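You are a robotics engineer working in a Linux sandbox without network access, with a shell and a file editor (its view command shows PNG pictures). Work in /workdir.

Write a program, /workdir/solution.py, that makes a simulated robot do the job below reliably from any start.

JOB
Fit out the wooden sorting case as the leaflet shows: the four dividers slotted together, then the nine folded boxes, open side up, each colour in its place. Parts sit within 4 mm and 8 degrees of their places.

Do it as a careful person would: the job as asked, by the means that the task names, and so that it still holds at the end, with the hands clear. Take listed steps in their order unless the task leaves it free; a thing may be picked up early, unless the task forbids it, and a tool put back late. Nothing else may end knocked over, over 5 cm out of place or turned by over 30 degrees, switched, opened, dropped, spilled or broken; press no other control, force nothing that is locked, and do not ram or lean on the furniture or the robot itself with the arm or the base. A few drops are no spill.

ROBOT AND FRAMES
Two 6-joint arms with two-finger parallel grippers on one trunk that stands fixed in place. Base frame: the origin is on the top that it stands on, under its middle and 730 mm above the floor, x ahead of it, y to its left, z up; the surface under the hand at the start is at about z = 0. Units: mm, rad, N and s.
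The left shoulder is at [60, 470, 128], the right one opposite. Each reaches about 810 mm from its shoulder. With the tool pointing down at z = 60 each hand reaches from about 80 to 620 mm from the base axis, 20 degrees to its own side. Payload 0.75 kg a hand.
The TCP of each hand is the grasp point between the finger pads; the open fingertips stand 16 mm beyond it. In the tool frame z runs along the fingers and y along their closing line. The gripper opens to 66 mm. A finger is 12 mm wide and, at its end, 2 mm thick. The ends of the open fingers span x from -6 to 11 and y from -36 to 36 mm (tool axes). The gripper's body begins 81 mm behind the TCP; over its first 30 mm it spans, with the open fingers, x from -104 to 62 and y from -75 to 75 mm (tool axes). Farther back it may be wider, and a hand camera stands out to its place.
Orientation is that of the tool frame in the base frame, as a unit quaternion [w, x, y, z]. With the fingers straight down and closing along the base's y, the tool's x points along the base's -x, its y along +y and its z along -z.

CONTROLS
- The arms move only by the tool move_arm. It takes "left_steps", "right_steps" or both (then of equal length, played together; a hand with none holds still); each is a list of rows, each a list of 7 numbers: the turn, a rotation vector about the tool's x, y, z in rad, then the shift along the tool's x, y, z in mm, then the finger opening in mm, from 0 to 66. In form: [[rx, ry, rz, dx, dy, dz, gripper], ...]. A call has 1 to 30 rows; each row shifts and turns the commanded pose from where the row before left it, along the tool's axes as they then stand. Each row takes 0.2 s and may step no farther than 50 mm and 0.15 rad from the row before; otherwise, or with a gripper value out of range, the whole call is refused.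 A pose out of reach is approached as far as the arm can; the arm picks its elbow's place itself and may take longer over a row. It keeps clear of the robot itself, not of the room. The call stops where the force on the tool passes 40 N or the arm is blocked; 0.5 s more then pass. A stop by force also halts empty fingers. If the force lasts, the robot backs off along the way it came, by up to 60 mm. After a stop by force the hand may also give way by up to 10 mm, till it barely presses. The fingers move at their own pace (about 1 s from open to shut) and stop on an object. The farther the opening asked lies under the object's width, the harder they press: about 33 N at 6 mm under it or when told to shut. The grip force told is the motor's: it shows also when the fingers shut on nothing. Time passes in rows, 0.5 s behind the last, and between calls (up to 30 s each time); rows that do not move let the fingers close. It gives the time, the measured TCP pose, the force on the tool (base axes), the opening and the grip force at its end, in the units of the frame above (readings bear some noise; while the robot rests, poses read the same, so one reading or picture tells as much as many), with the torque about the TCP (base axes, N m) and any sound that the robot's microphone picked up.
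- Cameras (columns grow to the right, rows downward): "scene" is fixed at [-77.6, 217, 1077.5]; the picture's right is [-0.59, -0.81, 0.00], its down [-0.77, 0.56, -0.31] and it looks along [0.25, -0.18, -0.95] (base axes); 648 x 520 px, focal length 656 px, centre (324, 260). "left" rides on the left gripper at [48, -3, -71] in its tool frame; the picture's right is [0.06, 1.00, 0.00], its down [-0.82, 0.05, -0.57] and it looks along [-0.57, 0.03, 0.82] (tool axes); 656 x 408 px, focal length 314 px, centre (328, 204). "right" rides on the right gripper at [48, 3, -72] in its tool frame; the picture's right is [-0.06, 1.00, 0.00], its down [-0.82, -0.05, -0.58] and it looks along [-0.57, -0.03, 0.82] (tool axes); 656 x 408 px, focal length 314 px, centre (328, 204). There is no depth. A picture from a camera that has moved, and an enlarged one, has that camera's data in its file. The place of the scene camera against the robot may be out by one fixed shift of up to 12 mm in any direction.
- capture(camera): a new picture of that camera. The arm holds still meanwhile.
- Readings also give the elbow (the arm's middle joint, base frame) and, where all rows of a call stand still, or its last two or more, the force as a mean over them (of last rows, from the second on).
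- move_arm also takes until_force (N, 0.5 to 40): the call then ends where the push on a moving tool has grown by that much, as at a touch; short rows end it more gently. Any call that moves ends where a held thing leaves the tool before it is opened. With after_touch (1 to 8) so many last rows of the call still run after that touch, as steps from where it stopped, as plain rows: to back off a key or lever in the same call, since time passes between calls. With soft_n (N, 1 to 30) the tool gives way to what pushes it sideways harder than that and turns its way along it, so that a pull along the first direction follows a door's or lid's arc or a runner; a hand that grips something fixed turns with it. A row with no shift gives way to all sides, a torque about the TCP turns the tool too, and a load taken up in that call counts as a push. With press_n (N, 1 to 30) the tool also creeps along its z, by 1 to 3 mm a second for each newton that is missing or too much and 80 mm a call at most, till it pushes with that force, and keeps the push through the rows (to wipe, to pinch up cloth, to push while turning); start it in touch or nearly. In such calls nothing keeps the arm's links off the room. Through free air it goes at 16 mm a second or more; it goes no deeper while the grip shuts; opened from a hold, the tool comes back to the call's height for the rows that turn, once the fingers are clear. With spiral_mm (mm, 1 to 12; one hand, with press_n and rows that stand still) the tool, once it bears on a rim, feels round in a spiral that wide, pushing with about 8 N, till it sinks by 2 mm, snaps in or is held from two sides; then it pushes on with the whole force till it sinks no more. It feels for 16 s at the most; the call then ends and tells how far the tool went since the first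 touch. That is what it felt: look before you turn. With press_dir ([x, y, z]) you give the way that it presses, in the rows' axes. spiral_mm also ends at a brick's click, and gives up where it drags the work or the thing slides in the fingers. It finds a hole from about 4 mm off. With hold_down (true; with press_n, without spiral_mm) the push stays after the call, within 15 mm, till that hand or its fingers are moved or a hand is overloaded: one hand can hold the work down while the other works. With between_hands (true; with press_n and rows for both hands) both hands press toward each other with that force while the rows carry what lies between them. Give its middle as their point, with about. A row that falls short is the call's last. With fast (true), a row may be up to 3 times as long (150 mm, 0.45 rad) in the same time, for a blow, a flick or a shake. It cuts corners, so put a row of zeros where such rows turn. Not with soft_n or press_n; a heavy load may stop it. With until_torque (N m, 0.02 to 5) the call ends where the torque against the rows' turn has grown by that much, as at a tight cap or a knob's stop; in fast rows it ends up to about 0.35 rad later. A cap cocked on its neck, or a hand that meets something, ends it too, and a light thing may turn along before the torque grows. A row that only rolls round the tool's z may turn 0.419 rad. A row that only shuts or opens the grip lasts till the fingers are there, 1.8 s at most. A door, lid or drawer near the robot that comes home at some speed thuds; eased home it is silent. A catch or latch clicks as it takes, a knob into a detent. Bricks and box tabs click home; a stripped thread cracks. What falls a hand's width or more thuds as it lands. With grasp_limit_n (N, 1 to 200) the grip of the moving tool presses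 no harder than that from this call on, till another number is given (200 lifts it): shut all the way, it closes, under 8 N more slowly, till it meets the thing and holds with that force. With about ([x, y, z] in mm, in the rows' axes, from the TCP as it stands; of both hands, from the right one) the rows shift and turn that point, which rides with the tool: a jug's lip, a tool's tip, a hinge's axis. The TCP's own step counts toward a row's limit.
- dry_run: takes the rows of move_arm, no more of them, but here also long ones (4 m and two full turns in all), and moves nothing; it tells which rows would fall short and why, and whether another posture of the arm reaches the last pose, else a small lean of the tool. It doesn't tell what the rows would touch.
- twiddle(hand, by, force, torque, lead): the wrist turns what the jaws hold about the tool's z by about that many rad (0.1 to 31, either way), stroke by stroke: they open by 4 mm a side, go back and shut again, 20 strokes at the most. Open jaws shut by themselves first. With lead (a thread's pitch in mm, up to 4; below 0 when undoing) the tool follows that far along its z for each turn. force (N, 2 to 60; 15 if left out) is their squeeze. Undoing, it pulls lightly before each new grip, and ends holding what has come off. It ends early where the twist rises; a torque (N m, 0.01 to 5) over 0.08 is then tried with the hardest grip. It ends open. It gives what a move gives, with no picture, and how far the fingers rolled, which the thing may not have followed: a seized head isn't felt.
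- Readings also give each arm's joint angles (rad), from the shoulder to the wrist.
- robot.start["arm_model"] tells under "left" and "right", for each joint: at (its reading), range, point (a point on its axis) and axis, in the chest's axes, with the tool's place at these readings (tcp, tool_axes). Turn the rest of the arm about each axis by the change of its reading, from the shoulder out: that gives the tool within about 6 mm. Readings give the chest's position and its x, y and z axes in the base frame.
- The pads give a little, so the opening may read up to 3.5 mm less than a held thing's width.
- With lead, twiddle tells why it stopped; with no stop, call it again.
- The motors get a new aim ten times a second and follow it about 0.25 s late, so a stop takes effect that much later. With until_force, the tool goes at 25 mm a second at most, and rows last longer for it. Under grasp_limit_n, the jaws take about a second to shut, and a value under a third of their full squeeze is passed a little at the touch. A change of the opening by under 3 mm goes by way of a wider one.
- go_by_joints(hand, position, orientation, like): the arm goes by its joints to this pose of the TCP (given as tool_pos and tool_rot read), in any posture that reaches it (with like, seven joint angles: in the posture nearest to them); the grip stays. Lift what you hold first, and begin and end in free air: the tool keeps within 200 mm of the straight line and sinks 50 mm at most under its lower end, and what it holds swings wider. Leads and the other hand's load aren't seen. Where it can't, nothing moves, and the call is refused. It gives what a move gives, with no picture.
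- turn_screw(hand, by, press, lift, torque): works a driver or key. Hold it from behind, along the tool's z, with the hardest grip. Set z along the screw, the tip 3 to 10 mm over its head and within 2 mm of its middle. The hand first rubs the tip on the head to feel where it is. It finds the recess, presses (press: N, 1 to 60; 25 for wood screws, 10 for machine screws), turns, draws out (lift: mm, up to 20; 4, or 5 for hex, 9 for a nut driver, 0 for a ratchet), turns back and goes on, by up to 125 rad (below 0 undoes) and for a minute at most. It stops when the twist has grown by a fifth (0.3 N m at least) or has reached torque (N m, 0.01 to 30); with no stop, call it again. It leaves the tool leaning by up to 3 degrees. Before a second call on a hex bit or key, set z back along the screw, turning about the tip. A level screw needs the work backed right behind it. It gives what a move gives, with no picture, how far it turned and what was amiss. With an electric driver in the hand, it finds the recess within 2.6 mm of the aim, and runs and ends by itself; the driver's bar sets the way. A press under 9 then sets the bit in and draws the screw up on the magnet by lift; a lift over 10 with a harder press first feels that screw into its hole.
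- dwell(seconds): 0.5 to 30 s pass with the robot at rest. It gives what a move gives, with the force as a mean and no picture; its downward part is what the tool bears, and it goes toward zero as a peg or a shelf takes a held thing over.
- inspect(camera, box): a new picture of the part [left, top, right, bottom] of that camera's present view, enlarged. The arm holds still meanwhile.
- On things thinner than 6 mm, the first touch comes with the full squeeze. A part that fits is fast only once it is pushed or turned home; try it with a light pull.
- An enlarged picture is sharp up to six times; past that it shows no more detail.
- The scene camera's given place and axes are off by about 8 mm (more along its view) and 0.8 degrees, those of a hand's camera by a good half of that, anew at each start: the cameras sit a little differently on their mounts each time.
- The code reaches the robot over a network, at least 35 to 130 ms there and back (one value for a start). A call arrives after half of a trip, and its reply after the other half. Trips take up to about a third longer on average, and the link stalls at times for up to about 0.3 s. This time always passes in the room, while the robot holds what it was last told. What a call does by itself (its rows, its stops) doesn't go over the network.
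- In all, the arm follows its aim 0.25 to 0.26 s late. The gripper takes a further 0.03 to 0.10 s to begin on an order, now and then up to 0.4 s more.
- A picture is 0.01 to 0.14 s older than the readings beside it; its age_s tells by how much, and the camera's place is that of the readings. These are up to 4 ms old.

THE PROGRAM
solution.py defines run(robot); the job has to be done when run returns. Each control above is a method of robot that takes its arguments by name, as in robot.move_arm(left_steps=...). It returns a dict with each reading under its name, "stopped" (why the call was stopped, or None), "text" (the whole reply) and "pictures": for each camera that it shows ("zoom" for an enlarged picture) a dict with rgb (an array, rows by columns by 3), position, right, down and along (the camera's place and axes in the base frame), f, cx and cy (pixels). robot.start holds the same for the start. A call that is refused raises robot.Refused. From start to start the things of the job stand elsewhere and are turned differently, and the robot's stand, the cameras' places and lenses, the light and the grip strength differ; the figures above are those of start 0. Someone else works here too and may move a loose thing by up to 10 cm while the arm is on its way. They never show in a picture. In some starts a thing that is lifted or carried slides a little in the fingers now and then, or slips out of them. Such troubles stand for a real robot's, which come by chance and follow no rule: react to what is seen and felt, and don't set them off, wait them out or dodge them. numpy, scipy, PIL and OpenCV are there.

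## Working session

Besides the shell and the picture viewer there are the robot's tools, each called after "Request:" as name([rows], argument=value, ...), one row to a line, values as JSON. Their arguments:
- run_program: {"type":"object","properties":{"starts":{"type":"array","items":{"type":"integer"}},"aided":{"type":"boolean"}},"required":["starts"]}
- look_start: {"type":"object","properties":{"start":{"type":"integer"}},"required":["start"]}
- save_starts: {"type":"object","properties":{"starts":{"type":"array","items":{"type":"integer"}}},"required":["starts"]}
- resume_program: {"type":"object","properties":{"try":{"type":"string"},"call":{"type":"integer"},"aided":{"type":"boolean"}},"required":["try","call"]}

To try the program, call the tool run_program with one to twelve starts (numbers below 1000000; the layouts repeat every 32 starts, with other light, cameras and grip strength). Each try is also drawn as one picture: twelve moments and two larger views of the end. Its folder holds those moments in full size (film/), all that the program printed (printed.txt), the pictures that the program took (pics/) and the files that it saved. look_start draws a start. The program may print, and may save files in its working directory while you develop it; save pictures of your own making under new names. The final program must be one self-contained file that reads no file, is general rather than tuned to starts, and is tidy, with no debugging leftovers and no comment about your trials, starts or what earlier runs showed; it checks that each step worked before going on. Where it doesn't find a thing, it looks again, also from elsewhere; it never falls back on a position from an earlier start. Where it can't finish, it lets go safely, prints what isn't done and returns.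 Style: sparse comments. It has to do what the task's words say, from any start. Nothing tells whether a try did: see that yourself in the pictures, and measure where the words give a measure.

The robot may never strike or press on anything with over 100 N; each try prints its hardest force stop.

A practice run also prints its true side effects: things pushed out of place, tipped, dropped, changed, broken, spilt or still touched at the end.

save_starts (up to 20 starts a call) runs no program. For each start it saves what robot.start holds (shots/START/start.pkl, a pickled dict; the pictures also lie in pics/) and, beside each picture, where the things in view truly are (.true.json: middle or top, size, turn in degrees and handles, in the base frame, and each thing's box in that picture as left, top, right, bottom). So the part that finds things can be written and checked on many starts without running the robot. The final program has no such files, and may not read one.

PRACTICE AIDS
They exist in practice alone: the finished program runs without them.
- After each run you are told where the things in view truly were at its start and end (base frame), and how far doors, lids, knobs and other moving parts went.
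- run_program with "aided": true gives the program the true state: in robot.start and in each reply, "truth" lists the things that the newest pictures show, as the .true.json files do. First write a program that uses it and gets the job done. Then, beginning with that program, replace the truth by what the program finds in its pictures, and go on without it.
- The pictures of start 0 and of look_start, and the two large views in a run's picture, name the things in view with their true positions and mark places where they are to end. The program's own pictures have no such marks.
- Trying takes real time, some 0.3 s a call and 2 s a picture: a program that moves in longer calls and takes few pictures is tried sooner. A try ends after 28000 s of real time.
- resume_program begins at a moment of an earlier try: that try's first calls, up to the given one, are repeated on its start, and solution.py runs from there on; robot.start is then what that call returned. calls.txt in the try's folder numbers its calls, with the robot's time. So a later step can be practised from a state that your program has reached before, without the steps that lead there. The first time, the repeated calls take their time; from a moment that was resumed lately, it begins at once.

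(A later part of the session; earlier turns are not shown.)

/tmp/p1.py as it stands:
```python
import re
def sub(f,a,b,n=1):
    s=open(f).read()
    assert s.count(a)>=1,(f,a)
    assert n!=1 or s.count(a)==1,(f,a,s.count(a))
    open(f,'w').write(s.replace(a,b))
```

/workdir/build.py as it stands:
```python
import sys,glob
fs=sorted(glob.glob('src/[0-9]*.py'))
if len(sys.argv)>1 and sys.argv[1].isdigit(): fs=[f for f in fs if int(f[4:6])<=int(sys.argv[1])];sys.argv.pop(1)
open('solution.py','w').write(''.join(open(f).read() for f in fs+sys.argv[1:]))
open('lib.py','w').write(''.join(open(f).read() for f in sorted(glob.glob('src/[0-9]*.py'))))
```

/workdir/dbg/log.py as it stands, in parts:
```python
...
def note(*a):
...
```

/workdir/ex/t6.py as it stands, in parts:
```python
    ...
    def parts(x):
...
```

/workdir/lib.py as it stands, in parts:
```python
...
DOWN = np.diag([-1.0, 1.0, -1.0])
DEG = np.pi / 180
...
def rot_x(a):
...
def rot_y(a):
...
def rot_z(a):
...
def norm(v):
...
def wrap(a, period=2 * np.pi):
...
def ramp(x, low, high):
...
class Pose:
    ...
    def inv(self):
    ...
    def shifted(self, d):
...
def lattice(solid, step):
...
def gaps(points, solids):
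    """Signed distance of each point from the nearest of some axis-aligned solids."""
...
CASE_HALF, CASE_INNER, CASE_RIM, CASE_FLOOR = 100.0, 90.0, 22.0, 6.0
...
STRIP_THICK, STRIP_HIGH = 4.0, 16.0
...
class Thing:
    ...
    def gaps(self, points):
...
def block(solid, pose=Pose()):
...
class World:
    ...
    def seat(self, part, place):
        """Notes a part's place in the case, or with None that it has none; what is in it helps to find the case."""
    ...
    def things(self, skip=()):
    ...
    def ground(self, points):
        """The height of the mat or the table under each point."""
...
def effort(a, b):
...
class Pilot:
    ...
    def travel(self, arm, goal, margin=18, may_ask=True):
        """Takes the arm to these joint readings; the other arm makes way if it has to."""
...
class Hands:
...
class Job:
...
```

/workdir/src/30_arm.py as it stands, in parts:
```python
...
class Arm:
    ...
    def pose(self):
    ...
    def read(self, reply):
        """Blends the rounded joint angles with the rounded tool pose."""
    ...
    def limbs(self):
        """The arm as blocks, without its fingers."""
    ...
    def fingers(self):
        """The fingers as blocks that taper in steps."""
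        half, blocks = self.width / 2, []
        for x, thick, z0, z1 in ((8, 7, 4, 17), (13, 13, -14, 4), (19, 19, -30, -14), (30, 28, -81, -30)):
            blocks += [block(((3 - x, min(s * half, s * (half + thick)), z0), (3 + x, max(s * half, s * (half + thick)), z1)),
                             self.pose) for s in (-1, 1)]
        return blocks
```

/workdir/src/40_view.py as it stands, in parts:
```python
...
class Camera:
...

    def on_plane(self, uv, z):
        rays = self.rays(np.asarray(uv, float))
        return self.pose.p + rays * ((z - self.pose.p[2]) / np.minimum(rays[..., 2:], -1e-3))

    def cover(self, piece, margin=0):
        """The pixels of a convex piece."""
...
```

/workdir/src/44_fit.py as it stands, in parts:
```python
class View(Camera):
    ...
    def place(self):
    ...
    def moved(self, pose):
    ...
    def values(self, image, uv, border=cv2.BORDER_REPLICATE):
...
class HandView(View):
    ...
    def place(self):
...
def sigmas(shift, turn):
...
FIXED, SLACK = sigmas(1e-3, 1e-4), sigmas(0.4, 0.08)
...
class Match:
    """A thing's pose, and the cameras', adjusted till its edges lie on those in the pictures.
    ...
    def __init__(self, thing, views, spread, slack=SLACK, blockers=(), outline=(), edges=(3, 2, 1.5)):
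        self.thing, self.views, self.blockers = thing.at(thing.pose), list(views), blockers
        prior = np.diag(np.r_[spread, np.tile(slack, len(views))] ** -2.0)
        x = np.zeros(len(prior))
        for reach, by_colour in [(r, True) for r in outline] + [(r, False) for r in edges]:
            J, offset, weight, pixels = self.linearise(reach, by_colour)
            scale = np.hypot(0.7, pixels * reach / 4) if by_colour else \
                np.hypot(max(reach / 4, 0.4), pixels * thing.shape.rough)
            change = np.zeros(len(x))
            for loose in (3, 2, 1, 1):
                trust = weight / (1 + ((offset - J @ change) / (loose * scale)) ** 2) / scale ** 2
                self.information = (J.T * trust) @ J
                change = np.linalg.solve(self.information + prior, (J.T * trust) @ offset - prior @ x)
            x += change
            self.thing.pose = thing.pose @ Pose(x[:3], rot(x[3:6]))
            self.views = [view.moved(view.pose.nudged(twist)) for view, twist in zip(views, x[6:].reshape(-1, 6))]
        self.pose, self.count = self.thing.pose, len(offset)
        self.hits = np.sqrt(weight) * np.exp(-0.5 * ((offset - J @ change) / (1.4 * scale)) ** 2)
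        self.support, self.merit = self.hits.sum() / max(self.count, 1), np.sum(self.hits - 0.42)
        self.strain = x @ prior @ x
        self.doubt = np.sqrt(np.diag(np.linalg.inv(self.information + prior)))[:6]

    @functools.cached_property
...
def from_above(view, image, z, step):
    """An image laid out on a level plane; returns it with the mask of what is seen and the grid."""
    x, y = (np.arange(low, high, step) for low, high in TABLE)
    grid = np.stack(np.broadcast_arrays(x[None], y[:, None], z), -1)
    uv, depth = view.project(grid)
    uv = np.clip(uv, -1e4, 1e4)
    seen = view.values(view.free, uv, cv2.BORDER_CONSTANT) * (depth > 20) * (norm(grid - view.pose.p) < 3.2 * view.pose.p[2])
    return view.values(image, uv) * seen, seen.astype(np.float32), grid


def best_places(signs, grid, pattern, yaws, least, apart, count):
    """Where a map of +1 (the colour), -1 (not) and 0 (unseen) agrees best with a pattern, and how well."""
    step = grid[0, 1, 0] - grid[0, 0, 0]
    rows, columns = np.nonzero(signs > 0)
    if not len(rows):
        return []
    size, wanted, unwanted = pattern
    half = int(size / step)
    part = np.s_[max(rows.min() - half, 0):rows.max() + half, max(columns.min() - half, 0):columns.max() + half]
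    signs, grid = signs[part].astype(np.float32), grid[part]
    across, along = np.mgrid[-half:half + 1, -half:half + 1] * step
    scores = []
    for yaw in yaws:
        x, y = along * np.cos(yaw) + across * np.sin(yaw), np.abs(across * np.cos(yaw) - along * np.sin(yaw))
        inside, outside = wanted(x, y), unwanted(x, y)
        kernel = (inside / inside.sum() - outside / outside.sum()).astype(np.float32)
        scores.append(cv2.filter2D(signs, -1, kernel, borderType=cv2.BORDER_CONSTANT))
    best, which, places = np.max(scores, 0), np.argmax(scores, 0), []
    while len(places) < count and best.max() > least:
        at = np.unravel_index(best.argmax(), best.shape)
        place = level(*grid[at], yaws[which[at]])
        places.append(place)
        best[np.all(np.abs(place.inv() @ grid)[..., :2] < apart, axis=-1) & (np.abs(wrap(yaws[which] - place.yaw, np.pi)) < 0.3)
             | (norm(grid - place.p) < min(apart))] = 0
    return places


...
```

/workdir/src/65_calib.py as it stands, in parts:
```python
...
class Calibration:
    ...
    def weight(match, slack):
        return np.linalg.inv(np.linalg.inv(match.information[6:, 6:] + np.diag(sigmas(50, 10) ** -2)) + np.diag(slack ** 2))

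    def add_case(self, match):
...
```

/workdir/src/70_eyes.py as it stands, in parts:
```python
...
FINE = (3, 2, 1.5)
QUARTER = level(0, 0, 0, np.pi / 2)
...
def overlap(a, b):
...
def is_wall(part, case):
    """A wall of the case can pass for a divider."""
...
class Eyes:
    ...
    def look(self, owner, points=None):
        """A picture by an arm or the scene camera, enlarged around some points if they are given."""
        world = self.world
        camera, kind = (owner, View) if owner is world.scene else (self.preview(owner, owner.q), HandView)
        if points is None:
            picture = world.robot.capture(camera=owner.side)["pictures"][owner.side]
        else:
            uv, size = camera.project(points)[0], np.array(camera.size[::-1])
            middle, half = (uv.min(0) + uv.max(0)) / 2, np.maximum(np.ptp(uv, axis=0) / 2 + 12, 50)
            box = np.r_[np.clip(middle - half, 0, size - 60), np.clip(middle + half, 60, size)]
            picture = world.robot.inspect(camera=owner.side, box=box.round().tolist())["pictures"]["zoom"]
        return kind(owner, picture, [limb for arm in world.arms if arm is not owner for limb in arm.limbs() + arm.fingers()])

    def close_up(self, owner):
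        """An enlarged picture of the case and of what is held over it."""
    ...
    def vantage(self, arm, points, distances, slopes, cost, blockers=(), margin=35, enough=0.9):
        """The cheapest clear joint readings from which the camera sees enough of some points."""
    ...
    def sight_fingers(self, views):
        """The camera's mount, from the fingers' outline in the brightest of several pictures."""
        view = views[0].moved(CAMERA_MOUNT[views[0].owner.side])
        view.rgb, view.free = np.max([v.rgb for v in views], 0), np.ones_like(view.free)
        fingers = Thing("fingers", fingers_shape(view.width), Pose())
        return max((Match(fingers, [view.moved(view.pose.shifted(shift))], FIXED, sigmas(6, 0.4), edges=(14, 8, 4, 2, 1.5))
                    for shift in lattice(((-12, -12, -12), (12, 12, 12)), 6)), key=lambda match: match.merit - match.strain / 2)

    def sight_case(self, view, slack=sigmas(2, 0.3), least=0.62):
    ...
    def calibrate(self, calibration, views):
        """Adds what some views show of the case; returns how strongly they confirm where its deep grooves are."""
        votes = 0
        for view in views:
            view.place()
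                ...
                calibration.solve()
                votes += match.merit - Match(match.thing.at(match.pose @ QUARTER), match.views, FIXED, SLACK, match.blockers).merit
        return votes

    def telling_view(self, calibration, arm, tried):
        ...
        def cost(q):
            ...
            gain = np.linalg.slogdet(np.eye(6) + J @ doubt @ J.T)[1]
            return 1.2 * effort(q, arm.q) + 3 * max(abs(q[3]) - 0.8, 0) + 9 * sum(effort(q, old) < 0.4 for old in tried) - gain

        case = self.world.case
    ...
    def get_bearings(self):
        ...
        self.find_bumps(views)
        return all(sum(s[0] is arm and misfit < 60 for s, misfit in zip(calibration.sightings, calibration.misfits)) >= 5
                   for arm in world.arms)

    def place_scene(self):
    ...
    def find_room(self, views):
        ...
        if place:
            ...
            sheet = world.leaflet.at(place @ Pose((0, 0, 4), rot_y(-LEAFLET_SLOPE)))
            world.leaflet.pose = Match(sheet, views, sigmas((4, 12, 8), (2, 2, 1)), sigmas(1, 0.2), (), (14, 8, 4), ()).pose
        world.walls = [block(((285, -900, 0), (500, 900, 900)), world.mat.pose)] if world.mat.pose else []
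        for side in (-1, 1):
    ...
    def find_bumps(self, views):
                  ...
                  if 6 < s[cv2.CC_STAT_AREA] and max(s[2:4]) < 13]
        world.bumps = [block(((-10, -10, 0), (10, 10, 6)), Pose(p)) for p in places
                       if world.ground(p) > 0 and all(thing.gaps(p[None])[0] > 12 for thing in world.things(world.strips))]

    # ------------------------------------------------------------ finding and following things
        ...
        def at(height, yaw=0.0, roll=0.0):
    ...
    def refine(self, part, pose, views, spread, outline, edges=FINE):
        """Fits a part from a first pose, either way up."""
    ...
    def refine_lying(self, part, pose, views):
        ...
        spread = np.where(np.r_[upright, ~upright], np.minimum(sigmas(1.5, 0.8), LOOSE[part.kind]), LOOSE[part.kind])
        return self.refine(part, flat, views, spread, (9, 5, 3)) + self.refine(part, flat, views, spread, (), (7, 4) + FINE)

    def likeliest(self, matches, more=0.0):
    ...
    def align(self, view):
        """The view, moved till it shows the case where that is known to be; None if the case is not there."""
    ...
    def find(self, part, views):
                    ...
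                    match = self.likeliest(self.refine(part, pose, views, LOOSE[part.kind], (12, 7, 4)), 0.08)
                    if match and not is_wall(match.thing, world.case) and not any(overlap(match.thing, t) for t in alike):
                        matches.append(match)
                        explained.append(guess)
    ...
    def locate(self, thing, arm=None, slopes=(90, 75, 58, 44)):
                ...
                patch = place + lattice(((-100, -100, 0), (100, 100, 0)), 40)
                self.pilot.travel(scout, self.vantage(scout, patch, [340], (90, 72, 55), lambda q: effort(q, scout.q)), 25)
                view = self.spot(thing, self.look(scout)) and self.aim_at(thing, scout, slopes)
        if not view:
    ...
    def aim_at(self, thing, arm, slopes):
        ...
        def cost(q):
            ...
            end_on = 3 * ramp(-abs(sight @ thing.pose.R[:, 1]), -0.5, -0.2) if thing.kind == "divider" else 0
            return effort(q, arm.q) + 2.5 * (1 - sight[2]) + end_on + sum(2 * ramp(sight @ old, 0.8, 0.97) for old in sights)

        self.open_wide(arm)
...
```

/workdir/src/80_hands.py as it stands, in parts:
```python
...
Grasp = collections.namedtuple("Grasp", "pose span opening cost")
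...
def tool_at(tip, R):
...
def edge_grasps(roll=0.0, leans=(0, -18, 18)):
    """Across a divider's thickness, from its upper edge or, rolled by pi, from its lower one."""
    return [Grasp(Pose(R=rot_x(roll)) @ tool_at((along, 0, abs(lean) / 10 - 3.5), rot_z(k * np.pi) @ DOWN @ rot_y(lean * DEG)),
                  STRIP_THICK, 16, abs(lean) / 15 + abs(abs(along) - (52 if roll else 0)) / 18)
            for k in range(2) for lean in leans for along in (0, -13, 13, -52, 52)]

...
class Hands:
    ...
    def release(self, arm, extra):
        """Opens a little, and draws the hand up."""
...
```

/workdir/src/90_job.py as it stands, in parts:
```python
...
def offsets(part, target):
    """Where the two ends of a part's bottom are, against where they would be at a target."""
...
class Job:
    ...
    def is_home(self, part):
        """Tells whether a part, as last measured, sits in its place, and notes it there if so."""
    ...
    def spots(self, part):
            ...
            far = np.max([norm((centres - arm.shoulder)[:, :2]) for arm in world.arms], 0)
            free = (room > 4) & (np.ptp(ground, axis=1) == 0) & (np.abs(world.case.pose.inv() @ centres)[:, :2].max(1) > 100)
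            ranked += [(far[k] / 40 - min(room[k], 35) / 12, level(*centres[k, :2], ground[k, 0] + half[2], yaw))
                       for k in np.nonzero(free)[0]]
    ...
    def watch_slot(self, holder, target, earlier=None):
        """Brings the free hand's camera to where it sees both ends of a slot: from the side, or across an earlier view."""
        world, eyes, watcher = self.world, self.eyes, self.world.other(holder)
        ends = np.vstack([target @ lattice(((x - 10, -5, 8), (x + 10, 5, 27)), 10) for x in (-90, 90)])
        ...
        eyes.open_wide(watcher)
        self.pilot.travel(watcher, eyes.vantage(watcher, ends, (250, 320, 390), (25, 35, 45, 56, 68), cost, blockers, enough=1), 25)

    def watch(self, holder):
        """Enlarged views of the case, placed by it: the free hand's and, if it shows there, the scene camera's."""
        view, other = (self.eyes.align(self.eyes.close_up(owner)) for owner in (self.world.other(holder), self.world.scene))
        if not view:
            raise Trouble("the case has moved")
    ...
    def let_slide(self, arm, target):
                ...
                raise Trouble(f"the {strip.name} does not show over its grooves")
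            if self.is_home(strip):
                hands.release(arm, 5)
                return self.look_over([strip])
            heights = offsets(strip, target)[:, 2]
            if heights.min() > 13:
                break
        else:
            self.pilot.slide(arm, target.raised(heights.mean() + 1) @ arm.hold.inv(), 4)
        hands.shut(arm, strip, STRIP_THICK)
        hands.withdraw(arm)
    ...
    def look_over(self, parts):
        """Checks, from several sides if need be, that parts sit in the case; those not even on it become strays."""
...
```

```bash
cd /workdir && cat > /tmp/e1.py <<'E'
exec(open('/tmp/p1.py').read())
sub('src/40_view.py','''    def on_plane(self, uv, z):
        rays = self.rays(np.asarray(uv, float))
        return self.pose.p + rays * ((z - self.pose.p[2]) / np.minimum(rays[..., 2:], -1e-3))

''','')
sub('src/44_fit.py','''        self.doubt = np.sqrt(np.diag(np.linalg.inv(self.information + prior)))[:6]
''','')
sub('src/30_arm.py','''            blocks += [block(((3 - x, min(s * half, s * (half + thick)), z0), (3 + x, max(s * half, s * (half + thick)), z1)),
                             self.pose) for s in (-1, 1)]
''','''            blocks += [block(((3 - x, y, z0), (3 + x, y + thick, z1)), self.pose) for y in (-half - thick, half)]
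''')
sub('src/44_fit.py','''    seen = view.values(view.free, uv, cv2.BORDER_CONSTANT) * (depth > 20) * (norm(grid - view.pose.p) < 3.2 * view.pose.p[2])
''','''    near = (depth > 20) & (norm(grid - view.pose.p) < 3.2 * view.pose.p[2])
    seen = view.values(view.free, uv, cv2.BORDER_CONSTANT) * near
''')
sub('src/44_fit.py','''        best[np.all(np.abs(place.inv() @ grid)[..., :2] < apart, axis=-1) & (np.abs(wrap(yaws[which] - place.yaw, np.pi)) < 0.3)
             | (norm(grid - place.p) < min(apart))] = 0
''','''        near = np.all(np.abs(place.inv() @ grid)[..., :2] < apart, axis=-1)
        parallel = np.abs(wrap(yaws[which] - place.yaw, np.pi)) < 0.3
        best[near & parallel | (norm(grid - place.p) < min(apart))] = 0
''')
sub('src/65_calib.py','''        return np.linalg.inv(np.linalg.inv(match.information[6:, 6:] + np.diag(sigmas(50, 10) ** -2)) + np.diag(slack ** 2))
''','''        covariance = np.linalg.inv(match.information[6:, 6:] + np.diag(sigmas(50, 10) ** -2))
        return np.linalg.inv(covariance + np.diag(slack ** 2))
''')
f='src/70_eyes.py'
sub(f,'''        return kind(owner, picture, [limb for arm in world.arms if arm is not owner for limb in arm.limbs() + arm.fingers()])
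''','''        others = [arm for arm in world.arms if arm is not owner]
        return kind(owner, picture, [limb for arm in others for limb in arm.limbs() + arm.fingers()])
''')
sub(f,'''        return max((Match(fingers, [view.moved(view.pose.shifted(shift))], FIXED, sigmas(6, 0.4), edges=(14, 8, 4, 2, 1.5))
                    for shift in lattice(((-12, -12, -12), (12, 12, 12)), 6)), key=lambda match: match.merit - match.strain / 2)
''','''        starts = [view.moved(view.pose.shifted(shift)) for shift in lattice(((-12, -12, -12), (12, 12, 12)), 6)]
        matches = [Match(fingers, [start], FIXED, sigmas(6, 0.4), edges=(14, 8, 4, 2, 1.5)) for start in starts]
        return max(matches, key=lambda match: match.merit - match.strain / 2)
''')
sub(f,'''                votes += match.merit - Match(match.thing.at(match.pose @ QUARTER), match.views, FIXED, SLACK, match.blockers).merit
''','''                turned = Match(match.thing.at(match.pose @ QUARTER), match.views, FIXED, SLACK, match.blockers)
                votes += match.merit - turned.merit
''')
sub(f,'''            return 1.2 * effort(q, arm.q) + 3 * max(abs(q[3]) - 0.8, 0) + 9 * sum(effort(q, old) < 0.4 for old in tried) - gain
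''','''            repeats = sum(effort(q, old) < 0.4 for old in tried)
            return 1.2 * effort(q, arm.q) + 3 * max(abs(q[3]) - 0.8, 0) + 9 * repeats - gain
''')
sub(f,'''        return all(sum(s[0] is arm and misfit < 60 for s, misfit in zip(calibration.sightings, calibration.misfits)) >= 5
                   for arm in world.arms)
''','''        agreeing = [s[0] for s, misfit in zip(calibration.sightings, calibration.misfits) if misfit < 60]
        return all(agreeing.count(arm) >= 5 for arm in world.arms)
''')
sub(f,'''            world.leaflet.pose = Match(sheet, views, sigmas((4, 12, 8), (2, 2, 1)), sigmas(1, 0.2), (), (14, 8, 4), ()).pose
''','''            spread = sigmas((4, 12, 8), (2, 2, 1))
            world.leaflet.pose = Match(sheet, views, spread, sigmas(1, 0.2), (), (14, 8, 4), ()).pose
''')
sub(f,'''        world.bumps = [block(((-10, -10, 0), (10, 10, 6)), Pose(p)) for p in places
                       if world.ground(p) > 0 and all(thing.gaps(p[None])[0] > 12 for thing in world.things(world.strips))]
''','''        others = world.things(world.strips)
        world.bumps = [block(((-10, -10, 0), (10, 10, 6)), Pose(p)) for p in places
                       if world.ground(p) > 0 and all(thing.gaps(p[None])[0] > 12 for thing in others)]
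''')
sub(f,'''        return self.refine(part, flat, views, spread, (9, 5, 3)) + self.refine(part, flat, views, spread, (), (7, 4) + FINE)
''','''        return self.refine(part, flat, views, spread, (9, 5, 3)) + \\
            self.refine(part, flat, views, spread, (), (7, 4) + FINE)
''')
sub(f,'''                    if match and not is_wall(match.thing, world.case) and not any(overlap(match.thing, t) for t in alike):
''','''                    if match and not (is_wall(match.thing, world.case) or any(overlap(match.thing, t) for t in alike)):
''')
sub(f,'''                self.pilot.travel(scout, self.vantage(scout, patch, [340], (90, 72, 55), lambda q: effort(q, scout.q)), 25)
''','''                goal = self.vantage(scout, patch, [340], (90, 72, 55), lambda q: effort(q, scout.q))
                self.pilot.travel(scout, goal, 25)
''')
sub(f,'''            return effort(q, arm.q) + 2.5 * (1 - sight[2]) + end_on + sum(2 * ramp(sight @ old, 0.8, 0.97) for old in sights)
''','''            repeats = sum(ramp(sight @ old, 0.8, 0.97) for old in sights)
            return effort(q, arm.q) + 2.5 * (1 - sight[2]) + end_on + 2 * repeats
''')
sub('src/80_hands.py','''    return [Grasp(Pose(R=rot_x(roll)) @ tool_at((along, 0, abs(lean) / 10 - 3.5), rot_z(k * np.pi) @ DOWN @ rot_y(lean * DEG)),
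                  STRIP_THICK,''','''    return [Grasp(Pose(R=rot_x(roll)) @ tool_at((along, 0, abs(lean) / 10 - 3.5),
                                                rot_z(k * np.pi) @ DOWN @ rot_y(lean * DEG)),
                  STRIP_THICK,''')
f='src/90_job.py'
sub(f,'''            free = (room > 4) & (np.ptp(ground, axis=1) == 0) & (np.abs(world.case.pose.inv() @ centres)[:, :2].max(1) > 100)
''','''            outside = np.abs(world.case.pose.inv() @ centres)[:, :2].max(1) > CASE_HALF
            free = (room > 4) & (np.ptp(ground, axis=1) == 0) & outside
''')
sub(f,'''        """Brings the free hand's camera to where it sees both ends of a slot: from the side, or across an earlier view."""
''','''        """Has the free hand's camera see both ends of a slot: from the side, or across an earlier view."""
''')
sub(f,'''        self.pilot.travel(watcher, eyes.vantage(watcher, ends, (250, 320, 390), (25, 35, 45, 56, 68), cost, blockers, enough=1), 25)
''','''        goal = eyes.vantage(watcher, ends, (250, 320, 390), (25, 35, 45, 56, 68), cost, blockers, enough=1)
        self.pilot.travel(watcher, goal, 25)
''')
sub(f,'''        view, other = (self.eyes.align(self.eyes.close_up(owner)) for owner in (self.world.other(holder), self.world.scene))
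''','''        owners = self.world.other(holder), self.world.scene
        view, other = (self.eyes.align(self.eyes.close_up(owner)) for owner in owners)
''')
sub(f,'''            if self.is_home(strip):
                hands.release(arm, 5)
                return self.look_over([strip])
            heights = offsets(strip, target)[:, 2]
            if heights.min() > 13:
''','''            heights = offsets(strip, target)[:, 2]
            if heights.max() < 4.5:
                hands.release(arm, 5)
                return self.look_over([strip])
            if heights.min() > 13:
''')
E
python /tmp/e1.py && python build.py && awk 'length>120 {print FILENAME":"FNR": "length}' src/*.py; grep -n "rays(" src/*.py
for r in runs/019* runs/020*; do grep -h -A1 "perch .* divider" $r/trace.txt | grep perch | sed 's/.*array(//; s/  */ /g' ; done | wc -l
python - <<'E'
import glob,re,numpy as np
rows=[]
for r in sorted(glob.glob('/workdir/runs/0[12][890]_*')):
    try: L=open(r+'/trace.txt').read().split('\n')
    except: continue
    if r.split('/')[-1][:3] not in('018','019','020'): continue
    mode=None
    for l in L:
        if '> slot_in' in l: mode='cage'
        if '> look_over' in l: mode='over'
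        if 'perch' in l and 'divider' in l:
            a=np.array([float(x) for x in re.findall(r'-?\d+\.\d*',l.split('array(')[1])]).reshape(2,3)
            rows.append((r[-14:],l.split()[0],mode,a))
for m in('cage','over'):
    A=np.array([x[3] for x in rows if x[2]==m]);print(m,len(A))
    print(np.round(np.percentile(A[:,:,2].max(1),[0,5,25,50,75,90,95,100]),1))
    for x in rows:
        if x[2]==m and x[3][:,2].max()>2.0: print(x[0],x[1],x[3].ravel())
E
```

```text
src/40_view.py:26:    def rays(self, uv):
src/44_fit.py:171:    grid = np.stack(np.broadcast_arrays(x[None], y[:, None], z), -1)
214
cage 130
[-2.  -0.8 -0.3  0.   0.3  0.9  2.1  8.9]
uns/018_start2 300.5 [12.1  9.2  8.2 11.6  2.8 -4.3]
uns/018_start2 301.8 [11.4  9.4  8.9 10.9  2.6 -4.1]
ns/019_start12 369.5 [ 0.7 -0.6  0.5  0.7 -1.9  3.9]
ns/019_start12 370.9 [ 0.6 -1.1  1.4  0.6 -1.9  3.8]
ns/020_start37 268.3 [-0.4  0.1 -0.3 -0.4 -0.9  2.3]
ns/020_start39 184.2 [-0.1 -0.8  3.1 -0.1  0.4  0.3]
ns/020_start39 186.0 [-0.  -0.9  3.3 -0.1  0.4  0.3]
over 119
[-1.2 -0.3 -0.1  0.1  0.3  0.5  0.9  3.3]
ns/020_start31 450.0 [-1.2 -0.9  2.6 -1.2 -0.4  0.4]
ns/020_start32 393.2 [-1.7  2.5  3.3 -1.8  0.2  1.2]
ns/020_start32 394.5 [-0.2  1.4  1.6 -0.2  1.5  3. ]
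```

```bash
cd /workdir && cat > /tmp/e2.py <<'E'
exec(open('/tmp/p1.py').read())
sub('src/40_view.py','''    def rays(self, uv):
        return np.concatenate([(uv - self.centre) / self.f, np.ones_like(uv[..., :1])], -1) @ self.pose.R.T

''','')
E
python /tmp/e2.py; grep -H "STOPPED\|REFUSED" runs/*/trace.txt | cut -c1-220 | head -40; cat runs/*/printed.txt | grep -v "^time" | sed 's/the [a-z]* \(box\|divider\)/the X \1/' | cut -c1-110 | sort | uniq -c | sort -rn | head -40
```

```text
runs/015_start3/trace.txt: 177.9 c86 p28 cpu26 STOPPED stopped in row 14 (right hand): the held thing left the tool; the commanded pose is now the measured one
runs/015_start3/trace.txt: 217.2 c112 p34 cpu27 STOPPED stopped in row 4 (left hand): the held thing left the tool; the commanded pose is now the measured one
runs/017_start16/trace.txt: 649.8 c376 p115 cpu58 STOPPED stopped in row 5 (left hand): the force on the tool passed its limit at 46 N (the readings are from after the stop); the commanded pose is now the mea
runs/017_start23/trace.txt: 496.1 c268 p71 cpu46 STOPPED stopped in row 9 (right hand): the arm was blocked (upper arm on something outside); the commanded pose is now the measured one
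     39 Trying again: no hand can get at the X divider.
     35 All parts are in place.
     18 Trying again: the X divider does not show over its grooves.
     17 Trying again: the X box is not seen to sit in its cell.
     14 Trying again: the X divider is not to be seen.
     11 Trying again: the X divider is not in the fingers.
      7 Trying again: the X divider did not slide in.
      6 Trying again: the right camera finds no place to look from.
      6 Trying again: the X box is not in the fingers.
      6 Giving up: the X divider could not be put in.
      5 Trying again: there is no room to put down the X divider.
      5 Trying again: the left camera finds no place to look from.
      5 Trying again: the case has moved.
      3 left_width: 66.1
      3 Traceback (most recent call last):
      3 Not in place: orange box, yellow box, green box, teal box, blue box, purple box, pink box, white box.
      3 Not in place: dark divider, dark divider, white divider, white divider, red box, orange box, yellow box, green
      3 Giving up: the case cannot be measured.
      3 Giving up: the X box could not be put in.
      3 
      2 right_width: 66.1
      2 right_grip_force: 0.1
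      2 left_grip_force: 0.1
      2 chest position: [0.1, 0.1, 128.0]
      2 Trying again: the X divider does not show in the left hand.
      2 Not in place: white divider, white divider, red box, orange box, yellow box, green box, teal box, blue box, pu
      2 <run_path>.Trouble: the left arm was stopped on its way: row 1 steps farther than a row can; nothing moved
      2 2.62 times; it has an f, cx and cy of its own {'position': array([317.1, 200.5, 292.3]), 'right': array([-0.05
      2   File "solution.py", line 693, in run
      2   File "solution.py", line 614, in follow
      2   File "solution.py", line 600, in travel
      2     ~~~~~~~~^^^^^^^^^^^^^^^^^^^^^^^^^^^^^^^^^^^^^^^^^^^^^^^^^^^^^^^^^^^^^^^^^^^^^
      2     return self.follow(arm, route)
      2     raise Trouble(f"the {arm.side} arm was stopped on its way: {stopped}")
      2     p.travel(arm, q * ([1] * 6 if arm.side == "left" else [-1, 1, 1, -1, 1, -1])); snap(arm)
      2            ~~~~~~~~~~~^^^^^^^^^^^^
      1 w 6.1
      1 w 5.1
      1 w 4.9
      1 taper [ 5.   2.4 -3.2  2.   7.6  3.1  1.7  1.8 -0.1] sd [0.83 1.28 1.81 1.44 1.91 2.12 0.42 0.27 0.24]
```

```bash
cd /workdir && cat > dbg/fault.py <<'E'


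FAULT = {"todo": {}, "armed": None, "deny": None}
_carry, _is_home, _logged_run, _over = Hands.carry, Job.is_home, run, Job.look_over


def carry(self, arm, pose):
    k = self.world.parts.index(arm.held)
    if k in FAULT["todo"]:
        FAULT["armed"] = (arm.side, FAULT["todo"].pop(k), arm.held.name)
    return _carry(self, arm, pose)


def over(self, parts):
    k = self.world.parts.index(parts[0])
    if FAULT["deny"] == k and len(parts) == 1:
        FAULT["deny"] = None
        _over(self, parts)
        note("FAULT deny", parts[0].name); print("FAULT deny", parts[0].name)
        self.world.seat(parts[0], None)
        return
    return _over(self, parts)


Hands.carry, Job.look_over = carry, over


class Faulty:
    def __init__(self, robot):
        self._r = robot; self.Refused = robot.Refused; self.start = robot.start

    def __getattr__(self, name):
        return getattr(self._r, name)

    def move_arm(self, **kw):
        if FAULT["armed"] and FAULT["armed"][0] + "_steps" in kw:
            side, share, name = FAULT["armed"]; FAULT["armed"] = None
            rows = [list(r) for r in kw[side + "_steps"]]
            k = min(int(share * len(rows)), len(rows)); grip = rows[0][6]
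            if k: self._r.move_arm(**{side + "_steps": rows[:k]})
            self._r.move_arm(**{side + "_steps": [[0, 0, 0, 0, 0, 0, 66 if "box" in name else 25]]})
            r = self._r.move_arm(**{side + "_steps": [[0, 0, 0, 0, 0, 0, grip]]})
            note("FAULT drop", name, r[side + "_tool_pos"]); print("FAULT drop", name, r[side + "_tool_pos"])
            r = dict(r); r["stopped"] = "the held thing left the tool"
            return r
        return self._r.move_arm(**kw)


def run(robot):
    g = np.random.default_rng(int(abs(robot.start["left_tool_pos"][0] * 1000 + robot.start["right_tool_pos"][1] * 10)) + int(np.sum(robot.start["pictures"]["scene"]["rgb"][::40, ::40])))
    FAULT["todo"] = {int(k): g.uniform(0.1, 1.25) for k in [g.integers(4), *g.choice(np.arange(4, 13), 2, replace=False)]}
    FAULT["deny"] = int(g.integers(10))
    _logged_run(Faulty(robot))
E
python build.py dbg/log.py dbg/fault.py && python -c "import solution"
```

```text
(no output)
```

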